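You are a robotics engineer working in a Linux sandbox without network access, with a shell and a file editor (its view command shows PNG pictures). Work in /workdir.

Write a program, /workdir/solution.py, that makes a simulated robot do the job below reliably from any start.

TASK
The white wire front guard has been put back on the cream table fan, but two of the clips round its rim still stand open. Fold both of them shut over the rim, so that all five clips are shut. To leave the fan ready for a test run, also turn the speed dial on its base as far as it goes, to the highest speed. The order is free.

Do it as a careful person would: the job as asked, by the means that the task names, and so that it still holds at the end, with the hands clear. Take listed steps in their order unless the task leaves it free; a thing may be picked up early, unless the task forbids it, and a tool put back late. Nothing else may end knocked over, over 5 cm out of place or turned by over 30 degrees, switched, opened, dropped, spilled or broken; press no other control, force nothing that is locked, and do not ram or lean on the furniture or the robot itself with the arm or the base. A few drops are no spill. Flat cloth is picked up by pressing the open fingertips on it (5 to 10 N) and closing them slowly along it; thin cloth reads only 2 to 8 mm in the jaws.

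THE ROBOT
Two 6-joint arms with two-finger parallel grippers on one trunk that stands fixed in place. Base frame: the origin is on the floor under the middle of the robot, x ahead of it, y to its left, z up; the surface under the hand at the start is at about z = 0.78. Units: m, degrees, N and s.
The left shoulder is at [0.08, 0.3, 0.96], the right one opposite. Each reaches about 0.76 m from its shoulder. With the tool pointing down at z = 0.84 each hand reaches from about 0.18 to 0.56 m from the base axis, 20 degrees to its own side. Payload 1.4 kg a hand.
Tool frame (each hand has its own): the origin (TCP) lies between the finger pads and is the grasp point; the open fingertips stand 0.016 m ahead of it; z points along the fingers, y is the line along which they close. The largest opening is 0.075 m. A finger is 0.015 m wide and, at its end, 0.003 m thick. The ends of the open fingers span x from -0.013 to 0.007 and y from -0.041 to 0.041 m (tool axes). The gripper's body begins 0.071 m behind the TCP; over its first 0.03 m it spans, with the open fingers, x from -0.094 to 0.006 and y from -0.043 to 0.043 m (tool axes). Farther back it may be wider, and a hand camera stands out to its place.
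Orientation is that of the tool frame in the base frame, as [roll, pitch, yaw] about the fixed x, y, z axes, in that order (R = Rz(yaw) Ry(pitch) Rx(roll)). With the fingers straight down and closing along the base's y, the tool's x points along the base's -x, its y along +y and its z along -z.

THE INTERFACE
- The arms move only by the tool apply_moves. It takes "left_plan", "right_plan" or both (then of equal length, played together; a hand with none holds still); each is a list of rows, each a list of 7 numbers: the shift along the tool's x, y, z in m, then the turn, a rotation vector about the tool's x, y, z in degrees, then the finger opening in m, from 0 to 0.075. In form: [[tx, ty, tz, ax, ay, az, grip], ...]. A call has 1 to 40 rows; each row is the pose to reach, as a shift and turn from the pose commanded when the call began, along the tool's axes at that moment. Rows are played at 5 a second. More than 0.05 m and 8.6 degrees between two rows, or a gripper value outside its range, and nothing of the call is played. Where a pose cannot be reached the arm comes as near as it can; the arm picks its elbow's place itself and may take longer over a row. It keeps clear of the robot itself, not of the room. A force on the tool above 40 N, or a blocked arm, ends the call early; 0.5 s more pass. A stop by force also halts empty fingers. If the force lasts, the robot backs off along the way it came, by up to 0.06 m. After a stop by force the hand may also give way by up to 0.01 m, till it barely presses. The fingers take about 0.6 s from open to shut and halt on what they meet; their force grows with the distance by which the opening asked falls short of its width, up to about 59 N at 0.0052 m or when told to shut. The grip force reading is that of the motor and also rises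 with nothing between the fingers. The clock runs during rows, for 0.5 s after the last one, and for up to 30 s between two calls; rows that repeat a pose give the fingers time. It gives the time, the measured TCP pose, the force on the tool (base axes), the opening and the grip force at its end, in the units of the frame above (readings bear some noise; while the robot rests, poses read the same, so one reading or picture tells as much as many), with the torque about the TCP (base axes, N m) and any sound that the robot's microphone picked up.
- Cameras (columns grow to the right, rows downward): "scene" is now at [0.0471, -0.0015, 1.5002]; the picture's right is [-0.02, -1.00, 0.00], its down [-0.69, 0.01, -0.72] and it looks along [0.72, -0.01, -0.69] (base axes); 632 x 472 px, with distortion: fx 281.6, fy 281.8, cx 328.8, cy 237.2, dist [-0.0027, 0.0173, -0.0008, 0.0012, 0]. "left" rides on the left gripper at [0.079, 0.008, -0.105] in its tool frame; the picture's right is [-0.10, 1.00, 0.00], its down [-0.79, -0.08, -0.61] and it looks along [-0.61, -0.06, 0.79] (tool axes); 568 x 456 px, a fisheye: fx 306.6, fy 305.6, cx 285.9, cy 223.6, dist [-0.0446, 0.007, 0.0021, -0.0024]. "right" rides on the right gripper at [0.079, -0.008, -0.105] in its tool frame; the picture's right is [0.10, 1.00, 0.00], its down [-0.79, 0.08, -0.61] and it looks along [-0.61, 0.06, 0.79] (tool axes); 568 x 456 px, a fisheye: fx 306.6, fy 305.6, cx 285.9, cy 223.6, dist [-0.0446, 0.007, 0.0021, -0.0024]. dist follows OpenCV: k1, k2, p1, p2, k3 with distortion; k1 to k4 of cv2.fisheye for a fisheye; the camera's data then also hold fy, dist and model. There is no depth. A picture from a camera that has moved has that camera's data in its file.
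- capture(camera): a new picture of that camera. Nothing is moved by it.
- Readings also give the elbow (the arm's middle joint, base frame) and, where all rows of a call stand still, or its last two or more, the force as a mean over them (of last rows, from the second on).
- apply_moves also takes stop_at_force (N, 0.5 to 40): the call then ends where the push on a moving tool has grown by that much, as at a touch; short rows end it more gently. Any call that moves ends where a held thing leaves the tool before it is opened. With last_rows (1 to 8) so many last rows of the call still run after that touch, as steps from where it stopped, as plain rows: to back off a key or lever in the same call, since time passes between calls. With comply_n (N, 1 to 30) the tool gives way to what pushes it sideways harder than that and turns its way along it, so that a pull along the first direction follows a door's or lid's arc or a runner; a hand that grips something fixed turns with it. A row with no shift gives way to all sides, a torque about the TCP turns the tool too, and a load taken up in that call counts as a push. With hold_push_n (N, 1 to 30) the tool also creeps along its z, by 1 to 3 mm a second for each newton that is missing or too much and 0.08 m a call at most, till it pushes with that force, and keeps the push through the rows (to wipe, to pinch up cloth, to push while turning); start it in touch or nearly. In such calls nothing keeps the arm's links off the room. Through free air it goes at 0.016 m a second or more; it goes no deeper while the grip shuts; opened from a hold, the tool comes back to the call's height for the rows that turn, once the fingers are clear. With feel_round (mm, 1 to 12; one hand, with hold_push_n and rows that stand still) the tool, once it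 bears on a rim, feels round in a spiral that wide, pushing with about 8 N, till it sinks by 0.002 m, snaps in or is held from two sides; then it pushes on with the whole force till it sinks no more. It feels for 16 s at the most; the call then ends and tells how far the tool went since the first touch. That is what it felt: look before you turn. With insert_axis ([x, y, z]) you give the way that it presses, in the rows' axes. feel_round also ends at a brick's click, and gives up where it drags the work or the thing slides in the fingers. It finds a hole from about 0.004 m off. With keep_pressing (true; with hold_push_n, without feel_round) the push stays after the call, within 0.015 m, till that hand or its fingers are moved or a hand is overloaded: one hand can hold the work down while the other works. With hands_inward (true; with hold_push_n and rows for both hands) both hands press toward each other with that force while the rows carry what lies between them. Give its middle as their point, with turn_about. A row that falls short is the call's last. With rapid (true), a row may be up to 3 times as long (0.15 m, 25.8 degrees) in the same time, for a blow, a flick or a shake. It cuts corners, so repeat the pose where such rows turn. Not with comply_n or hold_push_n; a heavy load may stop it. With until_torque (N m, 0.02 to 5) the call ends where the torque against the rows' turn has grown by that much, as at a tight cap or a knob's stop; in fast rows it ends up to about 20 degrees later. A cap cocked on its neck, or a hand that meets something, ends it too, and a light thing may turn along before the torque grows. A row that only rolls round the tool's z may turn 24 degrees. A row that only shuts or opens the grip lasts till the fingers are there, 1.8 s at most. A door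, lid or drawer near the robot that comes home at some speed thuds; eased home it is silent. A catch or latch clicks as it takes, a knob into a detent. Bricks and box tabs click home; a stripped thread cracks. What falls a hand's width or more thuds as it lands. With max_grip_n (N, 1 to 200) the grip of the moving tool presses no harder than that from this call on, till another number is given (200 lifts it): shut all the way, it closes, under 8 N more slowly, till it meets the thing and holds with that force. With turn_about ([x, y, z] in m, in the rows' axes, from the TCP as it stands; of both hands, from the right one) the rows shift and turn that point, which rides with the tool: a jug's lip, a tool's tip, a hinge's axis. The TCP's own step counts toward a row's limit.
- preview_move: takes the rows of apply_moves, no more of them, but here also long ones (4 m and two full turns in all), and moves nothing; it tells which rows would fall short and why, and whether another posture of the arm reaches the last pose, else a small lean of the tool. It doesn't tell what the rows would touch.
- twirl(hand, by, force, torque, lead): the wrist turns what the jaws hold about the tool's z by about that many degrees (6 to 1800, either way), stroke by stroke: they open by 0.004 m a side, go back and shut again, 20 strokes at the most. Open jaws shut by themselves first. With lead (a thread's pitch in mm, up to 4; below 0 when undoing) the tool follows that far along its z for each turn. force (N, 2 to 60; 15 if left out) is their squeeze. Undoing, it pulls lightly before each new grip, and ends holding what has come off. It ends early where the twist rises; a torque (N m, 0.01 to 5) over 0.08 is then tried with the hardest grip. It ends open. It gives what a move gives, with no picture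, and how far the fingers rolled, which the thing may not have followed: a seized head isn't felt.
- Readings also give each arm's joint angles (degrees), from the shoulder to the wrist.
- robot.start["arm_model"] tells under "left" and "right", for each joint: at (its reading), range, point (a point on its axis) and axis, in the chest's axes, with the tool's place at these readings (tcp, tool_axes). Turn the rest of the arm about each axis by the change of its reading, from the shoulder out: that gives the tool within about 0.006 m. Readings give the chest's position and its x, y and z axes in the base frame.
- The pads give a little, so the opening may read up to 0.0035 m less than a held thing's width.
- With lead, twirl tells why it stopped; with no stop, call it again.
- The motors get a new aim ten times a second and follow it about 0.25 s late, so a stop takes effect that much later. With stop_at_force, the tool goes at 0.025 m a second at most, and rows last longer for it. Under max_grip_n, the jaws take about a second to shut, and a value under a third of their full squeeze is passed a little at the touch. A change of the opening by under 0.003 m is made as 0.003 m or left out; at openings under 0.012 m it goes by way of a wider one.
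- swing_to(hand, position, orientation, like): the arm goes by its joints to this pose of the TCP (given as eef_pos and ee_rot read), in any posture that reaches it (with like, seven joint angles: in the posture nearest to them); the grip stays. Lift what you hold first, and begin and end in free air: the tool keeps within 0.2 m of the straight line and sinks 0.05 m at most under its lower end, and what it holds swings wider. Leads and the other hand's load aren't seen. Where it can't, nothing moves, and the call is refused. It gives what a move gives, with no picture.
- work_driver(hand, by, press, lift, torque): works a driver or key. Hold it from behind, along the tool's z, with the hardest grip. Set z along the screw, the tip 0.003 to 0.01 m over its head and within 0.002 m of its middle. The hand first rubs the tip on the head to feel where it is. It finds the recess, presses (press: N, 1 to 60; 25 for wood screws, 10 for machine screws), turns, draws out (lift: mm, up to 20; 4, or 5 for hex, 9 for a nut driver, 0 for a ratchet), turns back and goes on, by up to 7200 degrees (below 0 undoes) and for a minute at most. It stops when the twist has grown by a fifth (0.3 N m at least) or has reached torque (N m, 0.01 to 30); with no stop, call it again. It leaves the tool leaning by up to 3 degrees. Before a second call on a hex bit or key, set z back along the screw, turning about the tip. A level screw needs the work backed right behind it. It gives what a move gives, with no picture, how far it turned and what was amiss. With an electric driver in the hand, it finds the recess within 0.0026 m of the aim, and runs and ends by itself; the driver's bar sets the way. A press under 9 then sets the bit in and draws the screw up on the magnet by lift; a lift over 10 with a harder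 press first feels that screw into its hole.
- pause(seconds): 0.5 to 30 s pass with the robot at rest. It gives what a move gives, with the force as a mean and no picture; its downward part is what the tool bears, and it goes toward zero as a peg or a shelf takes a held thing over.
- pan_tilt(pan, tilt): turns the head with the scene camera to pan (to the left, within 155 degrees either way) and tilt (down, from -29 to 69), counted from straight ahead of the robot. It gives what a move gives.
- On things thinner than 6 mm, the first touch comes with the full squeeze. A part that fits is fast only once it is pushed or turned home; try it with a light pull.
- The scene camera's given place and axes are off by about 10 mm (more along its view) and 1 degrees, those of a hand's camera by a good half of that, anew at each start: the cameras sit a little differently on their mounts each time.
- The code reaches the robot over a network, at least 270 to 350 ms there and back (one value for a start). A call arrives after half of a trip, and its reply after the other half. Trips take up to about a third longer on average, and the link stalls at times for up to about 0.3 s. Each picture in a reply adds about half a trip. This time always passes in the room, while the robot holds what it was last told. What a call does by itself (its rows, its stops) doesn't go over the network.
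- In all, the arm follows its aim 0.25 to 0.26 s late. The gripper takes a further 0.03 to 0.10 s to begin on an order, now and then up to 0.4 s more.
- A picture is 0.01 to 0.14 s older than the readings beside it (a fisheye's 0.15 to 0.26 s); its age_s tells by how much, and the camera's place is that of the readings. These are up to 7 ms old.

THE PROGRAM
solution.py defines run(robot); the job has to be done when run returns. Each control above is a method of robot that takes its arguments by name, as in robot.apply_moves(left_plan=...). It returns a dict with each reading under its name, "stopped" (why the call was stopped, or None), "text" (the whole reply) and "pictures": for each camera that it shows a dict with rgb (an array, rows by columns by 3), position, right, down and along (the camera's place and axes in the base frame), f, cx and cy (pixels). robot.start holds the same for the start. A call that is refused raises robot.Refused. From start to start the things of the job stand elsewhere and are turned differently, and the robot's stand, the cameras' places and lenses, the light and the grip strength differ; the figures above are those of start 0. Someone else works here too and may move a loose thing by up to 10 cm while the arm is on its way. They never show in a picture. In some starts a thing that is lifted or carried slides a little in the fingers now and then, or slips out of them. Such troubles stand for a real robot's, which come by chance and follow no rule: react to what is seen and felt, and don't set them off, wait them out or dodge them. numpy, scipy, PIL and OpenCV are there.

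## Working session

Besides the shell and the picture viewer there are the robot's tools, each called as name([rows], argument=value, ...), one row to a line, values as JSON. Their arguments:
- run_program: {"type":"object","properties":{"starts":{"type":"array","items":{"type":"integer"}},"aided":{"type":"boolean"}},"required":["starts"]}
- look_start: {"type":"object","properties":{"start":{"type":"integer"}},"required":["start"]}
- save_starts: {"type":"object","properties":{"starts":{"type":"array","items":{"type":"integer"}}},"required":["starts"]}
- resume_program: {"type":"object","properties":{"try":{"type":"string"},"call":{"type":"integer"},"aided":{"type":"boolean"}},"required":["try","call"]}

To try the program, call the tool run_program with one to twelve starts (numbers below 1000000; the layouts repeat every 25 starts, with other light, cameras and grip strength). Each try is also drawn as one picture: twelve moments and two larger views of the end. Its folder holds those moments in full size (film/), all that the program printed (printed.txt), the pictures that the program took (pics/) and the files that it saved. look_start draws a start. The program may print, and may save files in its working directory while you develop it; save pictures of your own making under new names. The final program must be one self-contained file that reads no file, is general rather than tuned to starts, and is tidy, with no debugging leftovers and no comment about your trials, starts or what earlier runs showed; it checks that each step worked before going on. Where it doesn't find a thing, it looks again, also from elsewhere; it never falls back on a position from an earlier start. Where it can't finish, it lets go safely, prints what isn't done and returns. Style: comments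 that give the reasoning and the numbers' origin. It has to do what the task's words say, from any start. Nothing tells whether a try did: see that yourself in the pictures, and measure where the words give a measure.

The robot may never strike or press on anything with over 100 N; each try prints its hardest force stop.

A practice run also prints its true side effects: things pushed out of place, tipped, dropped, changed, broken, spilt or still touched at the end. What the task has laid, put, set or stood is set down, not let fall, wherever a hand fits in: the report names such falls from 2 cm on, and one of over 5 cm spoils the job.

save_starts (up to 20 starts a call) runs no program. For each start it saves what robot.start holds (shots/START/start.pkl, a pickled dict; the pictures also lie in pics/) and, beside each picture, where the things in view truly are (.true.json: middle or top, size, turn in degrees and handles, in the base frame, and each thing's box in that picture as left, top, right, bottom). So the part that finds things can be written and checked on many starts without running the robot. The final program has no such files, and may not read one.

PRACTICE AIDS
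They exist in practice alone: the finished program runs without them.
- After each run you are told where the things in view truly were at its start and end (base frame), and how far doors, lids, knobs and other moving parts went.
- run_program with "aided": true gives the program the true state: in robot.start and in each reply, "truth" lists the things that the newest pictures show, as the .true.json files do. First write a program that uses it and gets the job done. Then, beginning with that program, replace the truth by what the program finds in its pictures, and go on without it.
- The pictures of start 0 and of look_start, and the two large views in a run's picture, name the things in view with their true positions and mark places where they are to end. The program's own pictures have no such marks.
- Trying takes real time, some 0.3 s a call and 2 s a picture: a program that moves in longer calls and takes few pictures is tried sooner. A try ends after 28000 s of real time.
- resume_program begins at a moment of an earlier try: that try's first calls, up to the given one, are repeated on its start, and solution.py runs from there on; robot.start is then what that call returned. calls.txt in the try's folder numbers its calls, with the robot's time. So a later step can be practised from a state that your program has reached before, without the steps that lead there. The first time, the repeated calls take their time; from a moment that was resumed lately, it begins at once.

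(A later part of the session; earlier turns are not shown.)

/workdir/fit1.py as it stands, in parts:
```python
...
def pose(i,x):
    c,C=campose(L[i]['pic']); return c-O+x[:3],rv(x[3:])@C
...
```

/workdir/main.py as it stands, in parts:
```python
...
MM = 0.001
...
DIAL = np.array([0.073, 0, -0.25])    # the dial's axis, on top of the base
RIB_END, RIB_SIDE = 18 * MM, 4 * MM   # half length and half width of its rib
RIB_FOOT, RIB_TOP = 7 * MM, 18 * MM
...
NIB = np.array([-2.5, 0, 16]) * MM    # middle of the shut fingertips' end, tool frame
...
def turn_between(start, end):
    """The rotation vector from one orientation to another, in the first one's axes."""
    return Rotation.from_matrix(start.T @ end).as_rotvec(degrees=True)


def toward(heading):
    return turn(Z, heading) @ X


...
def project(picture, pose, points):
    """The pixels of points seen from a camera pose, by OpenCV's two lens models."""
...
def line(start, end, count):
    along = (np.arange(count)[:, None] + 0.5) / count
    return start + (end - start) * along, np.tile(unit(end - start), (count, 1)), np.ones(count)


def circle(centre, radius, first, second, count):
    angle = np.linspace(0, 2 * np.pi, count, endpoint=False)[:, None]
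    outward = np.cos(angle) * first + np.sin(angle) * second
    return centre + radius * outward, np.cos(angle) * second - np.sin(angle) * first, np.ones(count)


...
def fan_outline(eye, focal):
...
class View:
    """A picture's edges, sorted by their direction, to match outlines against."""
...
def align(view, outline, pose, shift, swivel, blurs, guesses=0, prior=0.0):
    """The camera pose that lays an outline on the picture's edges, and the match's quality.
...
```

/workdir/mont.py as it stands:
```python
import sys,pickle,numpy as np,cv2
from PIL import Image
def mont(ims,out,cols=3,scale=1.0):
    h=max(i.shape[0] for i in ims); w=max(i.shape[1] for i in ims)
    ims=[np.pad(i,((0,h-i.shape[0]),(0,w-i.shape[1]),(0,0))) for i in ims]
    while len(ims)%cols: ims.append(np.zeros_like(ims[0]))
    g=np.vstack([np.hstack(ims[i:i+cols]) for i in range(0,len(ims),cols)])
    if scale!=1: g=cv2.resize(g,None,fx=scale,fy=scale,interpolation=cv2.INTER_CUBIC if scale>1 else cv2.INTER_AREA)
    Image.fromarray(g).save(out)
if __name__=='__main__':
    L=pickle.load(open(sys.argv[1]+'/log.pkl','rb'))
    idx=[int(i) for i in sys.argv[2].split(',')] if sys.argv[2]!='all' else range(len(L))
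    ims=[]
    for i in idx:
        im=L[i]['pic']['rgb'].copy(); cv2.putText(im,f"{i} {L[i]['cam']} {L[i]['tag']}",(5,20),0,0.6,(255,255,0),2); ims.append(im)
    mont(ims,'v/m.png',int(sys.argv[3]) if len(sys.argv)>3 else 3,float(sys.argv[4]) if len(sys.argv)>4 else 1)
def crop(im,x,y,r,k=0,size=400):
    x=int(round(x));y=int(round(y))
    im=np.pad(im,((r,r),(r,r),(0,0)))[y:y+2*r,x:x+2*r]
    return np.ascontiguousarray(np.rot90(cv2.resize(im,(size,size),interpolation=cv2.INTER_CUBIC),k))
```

```bash
cd /workdir && for s in 0 2 3 5; do echo == $s; grep -E "turn_dial" runs/014_start$s/trace.txt | cut -c1-130; done; grep -v -E "want \[-(7|5|3|6|4)[0-9]\." runs/014_start3/trace.txt | awk '/SPEED 3/{exit} 1' | grep -v "enter  chg" | cut -c1-130
```

```text
== 0
look 2 turn_dial R chg [ 14.5  -4.1 -11.9] 6.0 q 0.24 L=100 R=100 D=0 M=0.0 [0.511, 0.0]
look 3 turn_dial R chg [-0.3  0.3 -0.5] 0.7 q 0.23 L=100 R=100 D=0 M=0.0 [0.511, 0.0]
look 9 turn_dial R chg [ 0.3  8.1 -2.3] 0.4 q 0.23 L=100 R=100 D=40 M=-0.0 [0.511, 0.0]
look 10 turn_dial R chg [ -1.3 -11.   -4. ] 3.7 q 0.2 L=100 R=100 D=40 M=-0.0 [0.511, 0.0]
look 11 turn_dial R chg [-0.2 -1.5  0.6] 0.2 q 0.22 L=100 R=100 D=40 M=-0.0 [0.511, 0.0]
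look 17 turn_dial R chg [-5.2  7.9 -1.6] 0.8 q 0.22 L=100 R=100 D=97 M=0.0 [0.511, 0.0]
look 23 turn_dial R chg [-6.   5.2 -2.1] 1.2 q 0.22 L=100 R=100 D=120 M=0.0 [0.511, 0.0]
== 2
look 2 turn_dial R chg [20.8 -6.3 -8.3] 2.3 q 0.24 L=100 R=100 D=0 M=0.0 [0.561, 0.0]
look 3 turn_dial R chg [ 1.8  1.5 -0.3] 0.8 q 0.24 L=100 R=100 D=0 M=0.0 [0.561, 0.0]
look 9 turn_dial R chg [-0.6  3.7 -0.4] 0.5 q 0.24 L=100 R=100 D=25 M=-0.0 [0.561, 0.0]
look 10 turn_dial R chg [ 19.6 -10.9  -6.7] 1.7 q 0.21 L=100 R=100 D=25 M=-0.0 [0.561, 0.0]
look 11 turn_dial R chg [-0.2 -0.8  0.1] 0.4 q 0.21 L=100 R=100 D=25 M=-0.0 [0.561, 0.0]
look 17 turn_dial R chg [-3.7  2.  -1.5] 0.6 q 0.21 L=100 R=100 D=101 M=-0.0 [0.561, 0.0]
== 3
look 2 turn_dial R chg [11.9  6.7 -6.9] 2.4 q 0.23 L=100 R=100 D=0 M=0.0 [0.561, -0.05]
look 3 turn_dial R chg [ 1.3  1.  -1. ] 0.5 q 0.23 L=100 R=100 D=0 M=0.0 [0.561, -0.05]
look 9 turn_dial R chg [ 0.5  4.9 -0.4] 0.2 q 0.24 L=100 R=100 D=40 M=-0.0 [0.561, -0.05]
look 10 turn_dial R chg [ 15.   -2.6 -23.4] 6.3 q 0.22 L=100 R=100 D=40 M=-0.0 [0.561, -0.05]
look 11 turn_dial R chg [ 0.5 -1.1  0.1] 0.5 q 0.21 L=100 R=100 D=40 M=-0.0 [0.561, -0.05]
look 17 turn_dial R chg [-5.7  6.1 -4. ] 1.5 q 0.22 L=100 R=100 D=80 M=0.1 [0.568, -0.045]
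look 23 turn_dial R chg [-8.6 -0.1 -0.4] 1.8 q 0.22 L=100 R=100 D=120 M=0.1 [0.568, -0.045]
== 5
look 2 turn_dial R chg [-19.3  -4.7  -8.7] 3.3 q 0.21 L=100 R=100 D=0 M=0.0 [0.561, -0.05]
look 3 turn_dial R chg [-0.5  0.3  0.3] 0.3 q 0.23 L=100 R=100 D=0 M=0.0 [0.561, -0.05]
look 9 turn_dial R chg [-1.4  2.1 -1.8] 1.9 q 0.22 L=100 R=100 D=40 M=-0.0 [0.561, -0.05]
look 10 turn_dial R chg [-19.3 -14.5  -5.7] 2.1 q 0.21 L=100 R=100 D=40 M=-0.0 [0.561, -0.05]
look 11 turn_dial R chg [ 1.5  2.5 -2.3] 0.4 q 0.21 L=100 R=100 D=40 M=-0.0 [0.561, -0.05]
look 17 turn_dial R chg [-4.6  1.3  1. ] 0.3 q 0.21 L=100 R=100 D=104 M=-0.0 [0.561, -0.05]
mount [-14.6   0.5   1. ] 0.42
mount [ 1.3 -2.1 -3.1] 0.42
look 2 turn_dial R chg [11.9  6.7 -6.9] 2.4 q 0.23 L=100 R=100 D=0 M=0.0 [0.561, -0.05]
look 3 turn_dial R chg [ 1.3  1.  -1. ] 0.5 q 0.23 L=100 R=100 D=0 M=0.0 [0.561, -0.05]
SPEED 0
   want [-18.   19.5  14.5] at [-17.7  17.4  15.1] trim [ 0.5  2.1 -7.4] F [-5.5  2.   2.6]
   want [-8.  19.5 14.5] at [-7.9 20.1 15.2] trim [ 0.5  1.8 -7.8] F [-5.6  1.4  2.5]
   want [-5.5 19.3 14.5] at [-5.1 19.8 14.4] trim [ 0.5  1.8 -7.7] F [-5.9  1.6  2.8]
   want [-3.  19.2 14.5] at [-3.1 19.6 14.2] trim [ 0.5  1.8 -7.5] F [-5.5  1.7  2.4]
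   want [-0.5 19.  14.5] at [-0.3 19.  14.8] trim [ 0.5  1.8 -7.7] F [-6.1  0.8  2.7]
   want [ 2.  18.8 14.5] at [ 2.1 18.9 14.9] trim [ 0.5  1.8 -8. ] F [-4.1  0.5  2.6]
   want [ 4.5 18.7 14.5] at [ 3.2 18.6 14.9] trim [ 0.5  1.8 -8.2] F [-7.6  1.7  3.4]
   want [ 7.  18.5 14.5] at [ 5.8 18.2 14.7] trim [ 0.5  1.8 -8.3] F [-7.5  2.2  3. ]
   want [ 9.5 18.5 14.5] at [ 8.  18.6 14.3] trim [ 0.5  1.8 -8.2] F [-8.2  1.9  3.7] heard: click
   want [-4.  18.6 14.5] at [-5.3 22.  13. ] trim [ 0.5  1.8 11.1] F [ 5.  -2.4 -3.7]
   want [-22.   18.6  14.5] at [-21.3  23.8  14.6] trim [ 0.5  1.8 11. ] F [ 5.5 -1.8 -3.1]
look 9 turn_dial R chg [ 0.5  4.9 -0.4] 0.2 q 0.24 L=100 R=100 D=40 M=-0.0 [0.561, -0.05]
SPEED 1
look 10 turn_dial R chg [ 15.   -2.6 -23.4] 6.3 q 0.22 L=100 R=100 D=40 M=-0.0 [0.561, -0.05]
look 11 turn_dial R chg [ 0.5 -1.1  0.1] 0.5 q 0.21 L=100 R=100 D=40 M=-0.0 [0.561, -0.05]
SPEED 1
   want [-23.  -16.   14.5] at [-23.6 -17.   16.1] trim [ 1.   2.4 -6.9] F [-6.4 -0.2  5.4]
   want [-13.  -16.   14.5] at [-17.3 -20.   16.4] trim [ 3.7  4.7 -8. ] F [-13.6   1.    7.3]
   want [-12.4 -11.   14.5] at [-15.7 -20.3  16.6] trim [ 3.7  4.7 -9.3] F [-17.2   0.9   8.3]
   want [-10.   -6.1  14.5] at [-13.2 -20.3  17.2] trim [  3.7   4.7 -10.9] F [-16.6  -0.1   5.2]
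   want [-9.1 -1.1 14.5] at [-12.5 -20.   17.4] trim [  3.7   4.7 -12.6] F [-15.2  -1.1   6.7]
   want [-8.4  3.9 14.5] at [-12.1 -19.7  17.4] trim [  3.7   4.7 -14.4] F [-14.1  -2.6   7.3]
   want [-7.7  8.8 14.5] at [-12.  -19.4  17.3] trim [  3.7   4.7 -16. ] F [-17.7  -1.3   9. ]
   want [-7.  13.8 14.5] at [-11.2 -19.2  17.8] trim [  3.7   4.7 -18. ] F [-15.7  -2.2   6.6]
   want [-6.4 18.8 14.5] at [-10.3 -18.4  18. ] trim [  3.7   4.7 -20. ] F [-14.5  -3.2   7.4]
   want [-5.8 23.8 14.5] at [-10.5 -17.9  18.1] trim [  3.7   4.7 -20. ] F [-15.   -3.7   8.1]
   want [-5.3 28.8 14.5] at [-10.1 -17.3  18.2] trim [  3.7   4.7 -20. ] F [-16.5  -5.5   7.6]
   want [-4.8 33.8 14.5] at [-8.1 -6.  17.3] trim [  3.7   4.7 -20. ] F [-15.8  -3.9   6.7] heard: click
   want [-4.3 38.8 14.5] at [-7.7 -6.2 17.3] trim [  3.7   4.7 -20. ] F [-14.5  -4.5   6.6] heard: click
   want [-3.9 43.8 14.5] at [-7.8 -5.6 17.3] trim [  3.7   4.7 -20. ] F [-12.9  -5.4   6.3]
   want [-3.5 48.8 14.5] at [-7.7 -5.2 17.4] trim [  3.7   4.7 -20. ] F [-11.2  -6.    5.1]
   want [-3.2 53.7 14.5] at [-7.6 -5.1 17.4] trim [  3.7   4.7 -20. ] F [-11.3  -6.3   6. ]
   want [-2.9 58.7 14.5] at [-7.5 -4.4 17.5] trim [  3.7   4.7 -20. ] F [-11.   -7.5   4.3]
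   want [-2.6 63.7 14.5] at [-7.3 -4.  17.5] trim [  3.7   4.7 -20. ] F [-10.   -7.7   5. ]
   want [-19.3  -4.   14.5] at [-17.1  -2.4  17. ] trim [ 3.7  4.7 10.5] F [ 3.1  0.  -3.7]
look 17 turn_dial R chg [-5.7  6.1 -4. ] 1.5 q 0.22 L=100 R=100 D=80 M=0.1 [0.568, -0.045]
SPEED 2
   want [-83.   10.   14.5] at [-83.3   8.3  13. ] trim [ 0.2  1.  -2.1] F [-3.1 -1.   3.9]
   want [-23.   10.   14.5] at [-23.4   9.   14.4] trim [ 1.1  2.4 -7. ] F [-2.5 -0.4  2.4]
   want [-20.5  10.3  14.5] at [-20.4   9.9  14.7] trim [ 1.1  2.4 -7.1] F [-4.2 -0.8  4. ]
   want [-18.   10.6  14.5] at [-17.4  11.1  14.7] trim [ 1.1  2.4 -7.2] F [-3.1 -1.   2.7]
   want [-15.5  10.9  14.5] at [-15.1  10.9  14.1] trim [ 1.1  2.4 -6.9] F [-4.  -0.3  2.8]
   want [-13.   12.6  14.5] at [-14.1  11.5  14.1] trim [ 1.1  2.4 -6.7] F [-5.5  0.1  1.8]
   want [-10.5  14.6  14.5] at [-13.8  12.1  13.9] trim [ 1.1  2.4 -6.3] F [-10.3   1.2   4.5]
   want [-8.  15.8 14.5] at [-9.6 15.4 14.1] trim [ 1.1  2.4 -6.1] F [-5.1  0.5  2.6]
   want [-5.5 16.9 14.5] at [-6.  17.  14.3] trim [ 1.1  2.4 -6. ] F [-3.5 -0.3  2.6] heard: click
   want [-3.  17.5 14.5] at [-3.  17.1 16.1] trim [ 1.1  2.4 -7. ] F [-3.5 -0.2  3. ]
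   want [-15.   17.1  14.5] at [-14.7  16.9  13.2] trim [1.1 2.4 9.8] F [ 3.9 -0.5 -3. ]
look 23 turn_dial R chg [-8.6 -0.1 -0.4] 1.8 q 0.22 L=100 R=100 D=120 M=0.1 [0.568, -0.045]
```

```bash
cd /workdir && awk '/SPEED 1/{n++} n>=2' runs/014_start3/trace.txt | head -14 | cut -c1-130; awk '/SPEED 1/{n++} n>=2' runs/014_start5/trace.txt | head -24 | cut -c1-130; ls runs/014_start3/film; sed -n 30,75p runs/014_start3/calls.txt | cut -c1-100 | awk 'NR%5==0'
cat > ov.py <<'EOF'
import sys,pickle,cv2
from main import *
from mont import mont,crop
def draw(l,S=2):
    pic=l['pic']; pose=l['pose']
    im=cv2.resize(pic['rgb'],None,fx=S,fy=S,interpolation=cv2.INTER_CUBIC)
    P,T,W=fan_outline(pose[0],pic['f'])
    ok=((P-pose[0])@pose[1][:,2]>0.01)&(W>0.3)
    for u,v in (project(pic,pose,P[ok])+0.5)*S: cv2.circle(im,(int(u),int(v)),1,(255,0,255),-1)
    a=60-l['truth']['table fan speed dial']['now']
    V=np.array([DIAL+toward(a)*u*RIB_END+toward(a+90)*v*RIB_SIDE+Z*z for u in (1,-1) for v in (1,-1) for z in (RIB_FOOT,RIB_TOP)])
    for u,v in (project(pic,pose,V)+0.5)*S: cv2.circle(im,(int(u),int(v)),2,(0,255,0),-1)
    return im
if __name__=='__main__':
    ims=[]
    for a in sys.argv[1:]:
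        r,i=a.split(':'); l=pickle.load(open(f'runs/{r}/log.pkl','rb'))[int(i)]
        ims.append(np.ascontiguousarray(np.rot90(draw(l),1 if l['cam']=='left' else -1)))
    mont(ims,'v/m.png',min(len(ims),2))
EOF
python ov.py 014_start3:16 014_start5:16
```

```text
SPEED 1
look 12 enter  chg [-0.3 -1.9  1.5] 0.2 q 0.1 L=100 R=100 D=40 M=-0.0 [0.561, -0.05]
   want [-73.  -16.   14.5] at [-74.5 -18.5  13.8] trim [ 0.9  1.5 -2.6] F [-1.5  0.3  1.8]
look 13 enter  chg [ 2.6 -1.3 -0.5] 0.5 q 0.11 L=100 R=100 D=40 M=-0.0 [0.561, -0.05]
   want [-53.  -16.   14.5] at [-52.2 -15.7  19.1] trim [ 0.4  1.3 -5.4] F [-3.3 -0.3  3. ]
look 14 enter  chg [ 2.6  2.3 -0.4] 0.3 q 0.15 L=100 R=100 D=40 M=-0.0 [0.561, -0.05]
   want [-35.  -16.   14.5] at [-35.4 -16.8  15.5] trim [ 0.7  1.8 -5.9] F [-2.9  0.5  2.7]
look 15 enter  chg [-3.3 -3.   0. ] 0.7 q 0.17 L=100 R=100 D=40 M=-0.0 [0.561, -0.05]
   want [-23.  -16.   14.5] at [-23.6 -17.   16.1] trim [ 1.   2.4 -6.9] F [-6.4 -0.2  5.4]
look 16 enter  chg [-0.8 -2.6  1. ] 0.4 q 0.19 L=100 R=100 D=40 M=-0.0 [0.561, -0.05]
   want [-13.  -16.   14.5] at [-17.3 -20.   16.4] trim [ 3.7  4.7 -8. ] F [-13.6   1.    7.3]
   want [-12.4 -11.   14.5] at [-15.7 -20.3  16.6] trim [ 3.7  4.7 -9.3] F [-17.2   0.9   8.3]
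   want [-10.   -6.1  14.5] at [-13.2 -20.3  17.2] trim [  3.7   4.7 -10.9] F [-16.6  -0.1   5.2]
   want [-9.1 -1.1 14.5] at [-12.5 -20.   17.4] trim [  3.7   4.7 -12.6] F [-15.2  -1.1   6.7]
SPEED 1
look 12 enter  chg [ 1.5 -1.3  0.5] 0.2 q 0.2 L=100 R=100 D=40 M=-0.0 [0.561, -0.05]
   want [-73.  -16.   14.5] at [-73.6 -18.2  14. ] trim [ 0.3  1.3 -2.7] F [-3.3 -0.5  2.6]
look 13 enter  chg [ 0.7 -0.6  0.5] 0.2 q 0.17 L=100 R=100 D=40 M=-0.0 [0.561, -0.05]
   want [-53.  -16.   14.5] at [-52.8 -15.9  19.3] trim [ 0.2  1.3 -5.6] F [-3.5 -1.5  2.5]
look 14 enter  chg [ 0.1 -0.3 -0. ] 0.2 q 0.19 L=100 R=100 D=40 M=-0.0 [0.561, -0.05]
   want [-35.  -16.   14.5] at [-35.1 -15.7  16.3] trim [ 0.3  1.1 -6.7] F [-3.5 -0.5  2.8]
look 15 enter  chg [ 0.5  0.3 -0.2] 0.4 q 0.22 L=100 R=100 D=40 M=-0.0 [0.561, -0.05]
   want [-23.  -16.   14.5] at [-22.8 -16.8  15.7] trim [ 0.1  1.6 -7.4] F [-3.8  0.1  1.9]
look 16 enter  chg [-0.  -0.3  0.1] 0.1 q 0.28 L=100 R=100 D=40 M=-0.0 [0.561, -0.05]
   want [-13.  -16.   14.5] at [-13.2 -15.8  16.3] trim [ 0.2  1.5 -8.5] F [-2.7 -0.2  3.4]
   want [-12.3 -11.1  14.5] at [-11.9 -11.2  14.3] trim [ 0.2  1.5 -8.4] F [-2.8 -0.1  2.4]
   want [-11.4  -6.1  14.5] at [-11.4  -9.2  14.2] trim [ 0.2  1.5 -8.2] F [-3.7 -1.2  1.7]
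   want [-10.5  -1.1  14.5] at [-11.5  -8.6  14.2] trim [ 0.2  1.5 -8. ] F [-3.2 -1.7  3. ]
   want [-9.7  3.8 14.5] at [-11.6  -8.1  14.3] trim [ 0.2  1.5 -7.8] F [-4.6 -1.8  3.2]
   want [-8.9  8.8 14.5] at [-11.8  -7.7  14.3] trim [ 0.2  1.5 -7.7] F [-4.4 -2.2  3.4]
   want [-8.2 13.8 14.5] at [-11.5  -7.   14.6] trim [ 0.2  1.5 -7.7] F [-5.6 -2.1  3.7]
   want [-7.5 18.7 14.5] at [-11.6  -6.6  14.7] trim [ 0.2  1.5 -7.8] F [-4.4 -3.5  2.8]
   want [-6.9 23.7 14.5] at [-11.6  -6.2  14.7] trim [ 0.2  1.5 -7.9] F [-3.6 -3.3  2.2]
   want [-6.3 28.7 14.5] at [-9.3  9.9 14.3] trim [ 0.2  1.5 -7.8] F [-2.3 -1.1  1.8] heard: click
   want [-21.3   9.9  14.5] at [-21.   10.4  18.2] trim [0.2 1.5 7.6] F [ 3.4  1.1 -3.9]
   want [-39.3   9.9  14.5] at [-40.3  11.9  10. ] trim [ 0.2  1.5 10.3] F [ 2.8  0.  -3.7]
   want [-64.3   9.9  14.5] at [-64.4  11.6  14.6] trim [ 0.2  1.5 10.2] F [ 2.8  0.8 -4.2]
look 17 turn_dial R chg [-4.6  1.3  1. ] 0.3 q 0.21 L=100 R=100 D=104 M=-0.0 [0.561, -0.05]
00_0s.png
01_17s.png
02_37s.png
03_53s.png
04_73s.png
05_90s.png
06_100s.png
07_118s.png
08_141s.png
09_168s.png
10_201s.png
11_234s.png
34 51.5 s apply_moves
39 60.1 s swing_to
44 66.7 s capture
49 76.0 s apply_moves
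54 82.1 s capture
59 89.6 s apply_moves
64 96.1 s apply_moves
69 102.7 s apply_moves
74 111.2 s apply_moves
```

View /workdir/v/m.png

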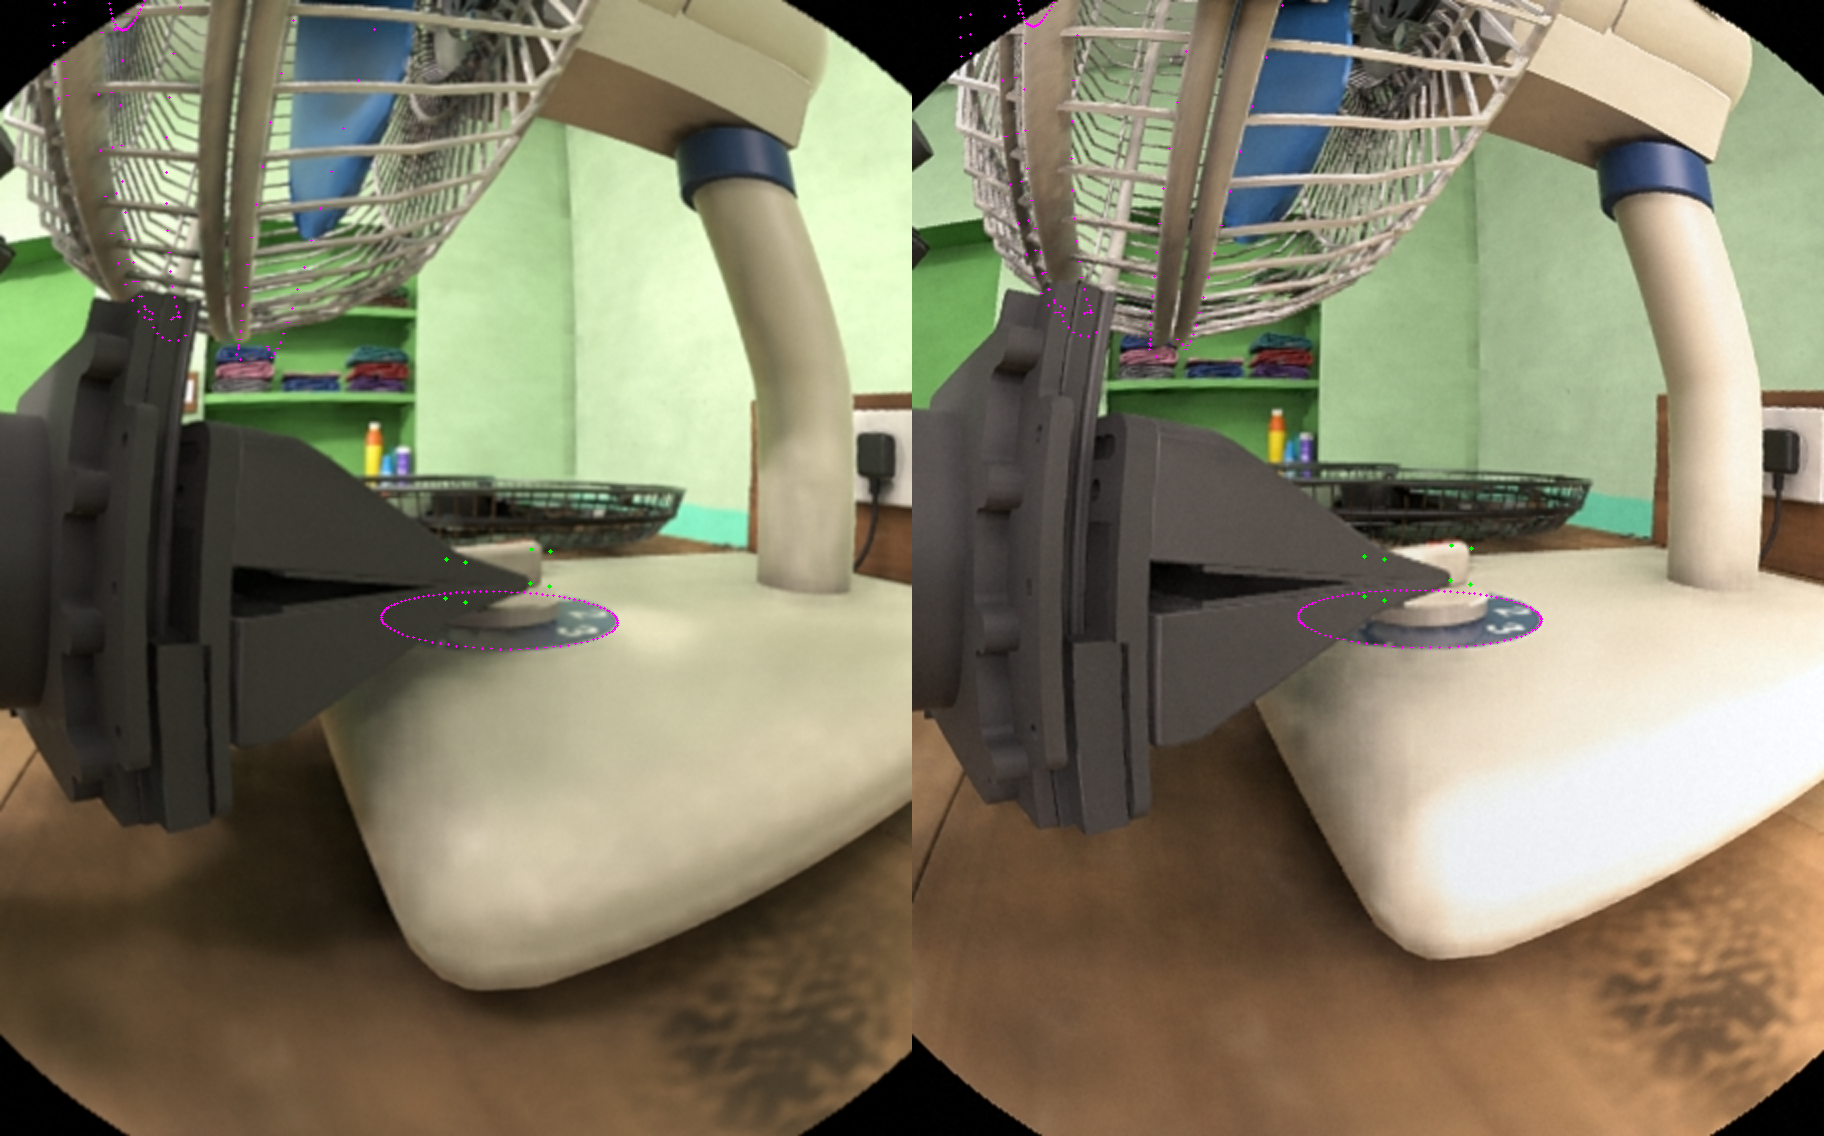

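```bash
cd /workdir && nproc && cat > study.py <<'EOF'
import sys,pickle,glob,time
from main import *
import multiprocessing as mp
cv2.setNumThreads(1)
np.set_printoptions(precision=1,suppress=True,linewidth=200)
def nibof(l,pose):
    axes=pose[1]@l['mount'][1].T
    return pose[0]+axes@(NIB-l['mount'][0])
def f(a):
    r,i,l=a
    v=View(l['pic'],True)
    p,_=align(v,fan_outline,l['pose'],8*MM,2,(3,2,1.2),30000,0.3)
    p,q=align(v,fan_outline,p,4*MM,0.9,(1.2,0.7))
    return r,i,l['cam'],l['tag'],l['q'],q,(nibof(l,p)-nibof(l,l['pose']))*1000,np.linalg.norm(turn_between(p[1],l['pose'][1])),p
if __name__=='__main__':
    jobs=[(r,i,l) for r in sys.argv[1:] for i,l in enumerate(pickle.load(open(r+'/log.pkl','rb'))) if 'pose' in l]
    t=time.time()
    with mp.Pool() as P: R=P.map(f,jobs)
    print(len(R),time.time()-t)
    for r,i,c,tag,q0,q,d,a,p in R:
        if np.linalg.norm(d)>1.5 or abs(q-q0)>0.02: print(r,i,c,tag,round(q0,2),round(q,2),d,round(a,1))
    print('q pct',np.percentile([x[5] for x in R],[0,1,5,25,50]).round(3).tolist())
EOF
OMP_NUM_THREADS=1 OPENBLAS_NUM_THREADS=1 python study.py runs/013_start* runs/014_start*
```

```text
2
216 115.79427719116211
runs/013_start0 2 left turn_dial 0.24 0.25 [-1.6 -2.2 -0.2] 1.3
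runs/013_start0 5 left enter 0.16 0.17 [ 0.5 -1.5 -0.4] 0.7
runs/013_start0 7 left enter 0.23 0.24 [ 1.  -0.9 -0.8] 3.1
runs/013_start0 8 left enter 0.24 0.25 [ 1.  -1.2 -0.6] 2.3
runs/013_start0 10 right turn_dial 0.2 0.2 [-0.1  1.1 -1.4] 0.4
runs/013_start0 11 right turn_dial 0.21 0.21 [ 0.4  2.6 -1.9] 0.6
runs/013_start0 13 right enter 0.17 0.15 [-1.7 -2.7  0.6] 2.4
runs/013_start0 19 right enter 0.17 0.15 [-2.9 -5.1  1.9] 2.5
runs/013_start0 20 right enter 0.18 0.19 [-1.5 -4.4  1.7] 1.3
runs/013_start0 25 right enter 0.17 0.14 [-2.5 -4.5  1.8] 1.8
runs/013_start0 38 right shut_clip 0.22 0.23 [-0.1  0.9  3.6] 1.1
runs/013_start0 40 right shut_clip 0.22 0.21 [-0.1 -1.1 -3.2] 1.1
runs/013_start0 45 left shut_clip 0.18 0.18 [-0.5  1.5 -2.8] 0.9
runs/013_start0 46 left shut_clip 0.18 0.19 [-1.   0.4  1.7] 0.6
runs/013_start0 49 left shut_clip 0.17 0.17 [-1.8  1.4 -0.7] 0.6
runs/013_start10 4 left enter 0.17 0.19 [ 0.4 -1.8 -0.5] 0.8
runs/013_start10 5 left enter 0.14 0.17 [0.6 0.1 1.1] 2.4
runs/013_start10 8 left enter 0.22 0.2 [ 2.3 -2.2 -1.6] 4.1
runs/013_start10 13 right enter 0.19 0.19 [-0.  -1.4  0.6] 0.4
runs/013_start10 15 right enter 0.21 0.21 [-1.6 -3.3  1.3] 1.2
runs/013_start10 16 right enter 0.23 0.19 [-10.5  -0.8 -37.1] 3.1
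runs/013_start10 30 right shut_clip 0.23 0.23 [-0.5  0.6  3.4] 0.9
runs/013_start10 37 left shut_clip 0.19 0.19 [-0.2  1.3 -3.5] 1.0
runs/014_start0 2 left turn_dial 0.24 0.25 [-1.7 -1.4  0.1] 1.0
runs/014_start0 5 left enter 0.16 0.17 [ 0.5 -1.5 -0.8] 0.7
runs/014_start0 10 right turn_dial 0.2 0.2 [-1.1 -2.1  1.3] 0.2
runs/014_start0 13 right enter 0.17 0.14 [-2.9 -6.3  2.5] 2.0
runs/014_start0 30 right shut_clip 0.24 0.24 [-0.5  0.2  2.1] 0.6
runs/014_start0 33 left shut_clip 0.17 0.18 [-0.9 -1.4  6.2] 1.9
runs/014_start0 34 left shut_clip 0.17 0.17 [-0.9 -0.   2.4] 0.8
runs/014_start0 35 left shut_clip 0.17 0.18 [ 0.  -0.5  1.5] 0.6
runs/014_start0 37 left shut_clip 0.18 0.18 [-1.2  0.8  0.8] 0.3
runs/014_start2 8 left enter 0.24 0.23 [ 1.4 -0.9 -0.8] 2.2
runs/014_start2 16 right enter 0.24 0.23 [ 2.4  3.9 -1.7] 2.9
runs/014_start2 21 right shut_clip 0.2 0.21 [-0.1  1.2  3.8] 1.2
runs/014_start2 22 right shut_clip 0.19 0.2 [-0.1  0.8  3. ] 1.0
runs/014_start2 27 left shut_clip 0.2 0.2 [-0.6 -0.4  3.6] 1.0
runs/014_start2 28 left shut_clip 0.2 0.2 [-0.1 -0.8  3.3] 1.0
runs/014_start2 29 left shut_clip 0.19 0.2 [-0.1 -0.9  2.6] 0.8
runs/014_start3 5 left enter 0.18 0.19 [0.2 1.9 1.7] 2.3
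runs/014_start3 12 right enter 0.1 0.18 [ 8.3  6.  -4. ] 1.2
runs/014_start3 13 right enter 0.11 0.15 [ 5.8  2.9 -1.5] 2.8
runs/014_start3 14 right enter 0.15 0.2 [ 5.3  4.2 -2.1] 2.5
runs/014_start3 15 right enter 0.17 0.23 [ 9.   8.5 -2.8] 2.1
runs/014_start3 16 right enter 0.19 0.28 [ 8.9 10.3 -3.3] 1.9
runs/014_start3 26 right shut_clip 0.21 0.21 [ 0.3 -1.  -3.8] 1.1
runs/014_start3 34 left shut_clip 0.17 0.17 [-0.1 -0.6  2.1] 0.8
runs/014_start5 5 left enter 0.16 0.18 [-0.1  3.3  1.3] 3.2
runs/014_start5 6 left enter 0.2 0.21 [-0.8  1.3  0.5] 1.2
runs/014_start5 7 left enter 0.24 0.27 [-0.2  1.1  0.6] 1.4
runs/014_start5 22 right shut_clip 0.21 0.21 [-0.4  1.   4.4] 1.5
runs/014_start5 24 right shut_clip 0.22 0.22 [-0.2  1.6  6. ] 1.8
runs/014_start5 27 left shut_clip 0.16 0.16 [-1.5  3.3 -5.9] 1.8
runs/014_start5 29 left shut_clip 0.16 0.17 [-0.1  1.4 -3.3] 1.3
q pct [0.14, 0.146, 0.167, 0.192, 0.21]
```

```bash
cd /workdir && python - <<'EOF'
import pickle,numpy as np,cv2
from mont import mont
L=pickle.load(open('runs/014_start5/log.pkl','rb'))
ims=[]
for i in (3,4,6,8,11,12,14,16,18,19,20,22):
    l=L[i]; im=l['pic']['rgb'].copy()
    k=(1 if l['cam']=='left' else -1) if l['tag']!='shut_clip' else 0
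    if k: im=np.ascontiguousarray(np.rot90(im,k))
    cv2.putText(im,f"{i} {l['cam']} {l['tag']}",(5,20),0,0.6,(255,255,0),2); ims.append(im)
mont(ims[:8],'v/m.png',4); mont(ims[8:],'v/m2.png',2)
EOF
```

```text
(no output)
```

View /workdir/v/m.png

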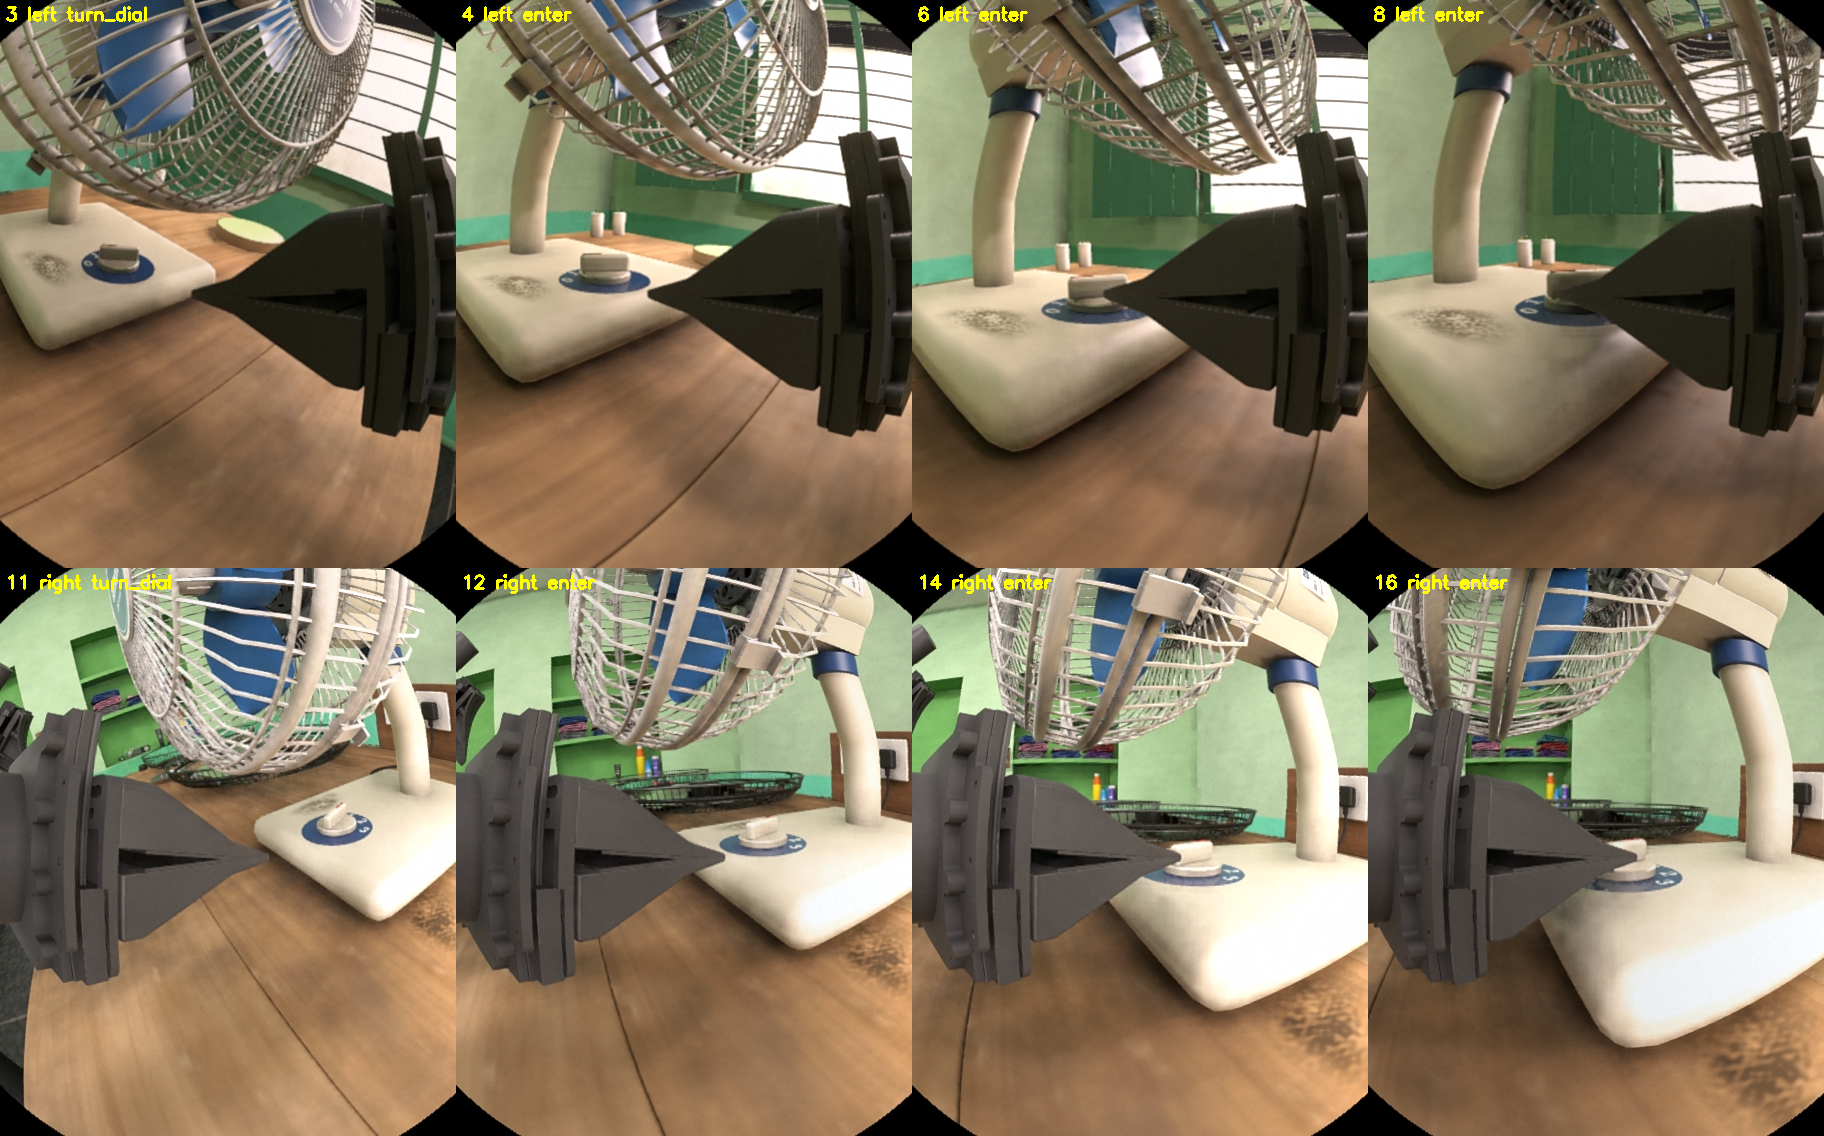

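View /workdir/v/m2.png

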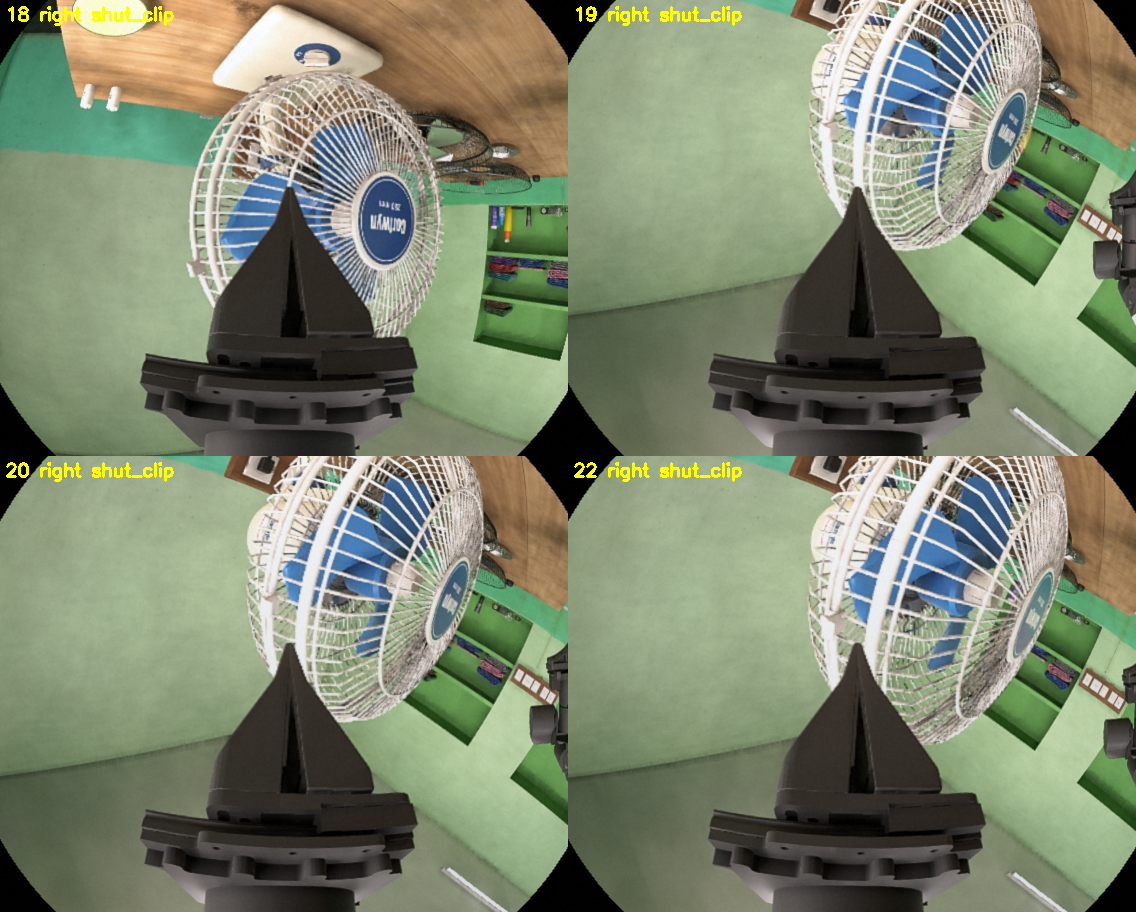

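```bash
cd /workdir && python - <<'EOF'
import pickle,numpy as np,cv2
from main import *
from mont import mont
L=pickle.load(open('runs/014_start5/log.pkl','rb'))
T=L[-1]['truth']
for n in T:
    if n in('table fan','table fan motor','table fan speed dial','second table fan guard clip'): print(T[n])
# side-view orthographic resampling onto the y=0 plane, and top view on the base's plane
def ortho(l,O,U,V,nu,nv,s):
    u,v=np.meshgrid(np.arange(nu),np.arange(nv))
    P=O+u[...,None]*U*s+v[...,None]*V*s
    px=project(l['pic'],l['pose'],P).astype(np.float32)
    im=cv2.remap(l['pic']['rgb'],px[...,0],px[...,1],cv2.INTER_CUBIC)
    return im
ims=[]
for i in (6,8,14,16):
    im=ortho(L[i],np.array([0.1,0,-0.08]),X,-Z,400,400,0.0005)
    for k in range(0,400,40):
        cv2.line(im,(k,0),(k,399),(255,0,0) ,1) if k%80==0 else None; cv2.line(im,(0,k),(399,k),(255,0,0),1) if k%80==0 else None
    ims.append(im)
for i in (3,6,11,14):
    im=ortho(L[i],np.array([0.3,0.2,-0.275]),-Y,-X,400,400,0.001)
    for k in range(0,400,50): cv2.line(im,(k,0),(k,399),(255,0,0),1); cv2.line(im,(0,k),(399,k),(255,0,0),1)
    ims.append(im)
mont(ims,'v/m.png',4)
EOF
```

```text
{'name': 'second table fan guard clip', 'centre': [0.599, 0.118, 1.124], 'handles': [[0.604, 0.121, 1.126]], 'moves': 'turns', 'axis': [0.0, -0.31, 0.95], 'pivot': [0.592, 0.114, 1.123], 'now': -0.0, 'shut_open': [0.0, 100.0]}
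{'name': 'table fan speed dial', 'centre': [0.665, -0.05, 0.825], 'handles': [[0.665, -0.05, 0.831]], 'moves': 'turns', 'axis': [0.0, 0.0, -1.0], 'pivot': [0.665, -0.05, 0.82], 'now': 104.0, 'shut_open': [0.0, 120.0]}
{'name': 'table fan', 'centre': [0.745, -0.05, 0.894], 'size': [0.26, 0.21, 0.227], 'yaw': 0.0, 'tilt': 0, 'foot_top_z': [0.78, 1.007]}
{'name': 'table fan motor', 'centre': [0.733, -0.05, 1.063], 'moves': 'turns', 'axis': [0.0, 0.0, 1.0], 'pivot': [0.77, -0.05, 1.07], 'now': -0.1, 'shut_open': [0.0, 42.0]}
```

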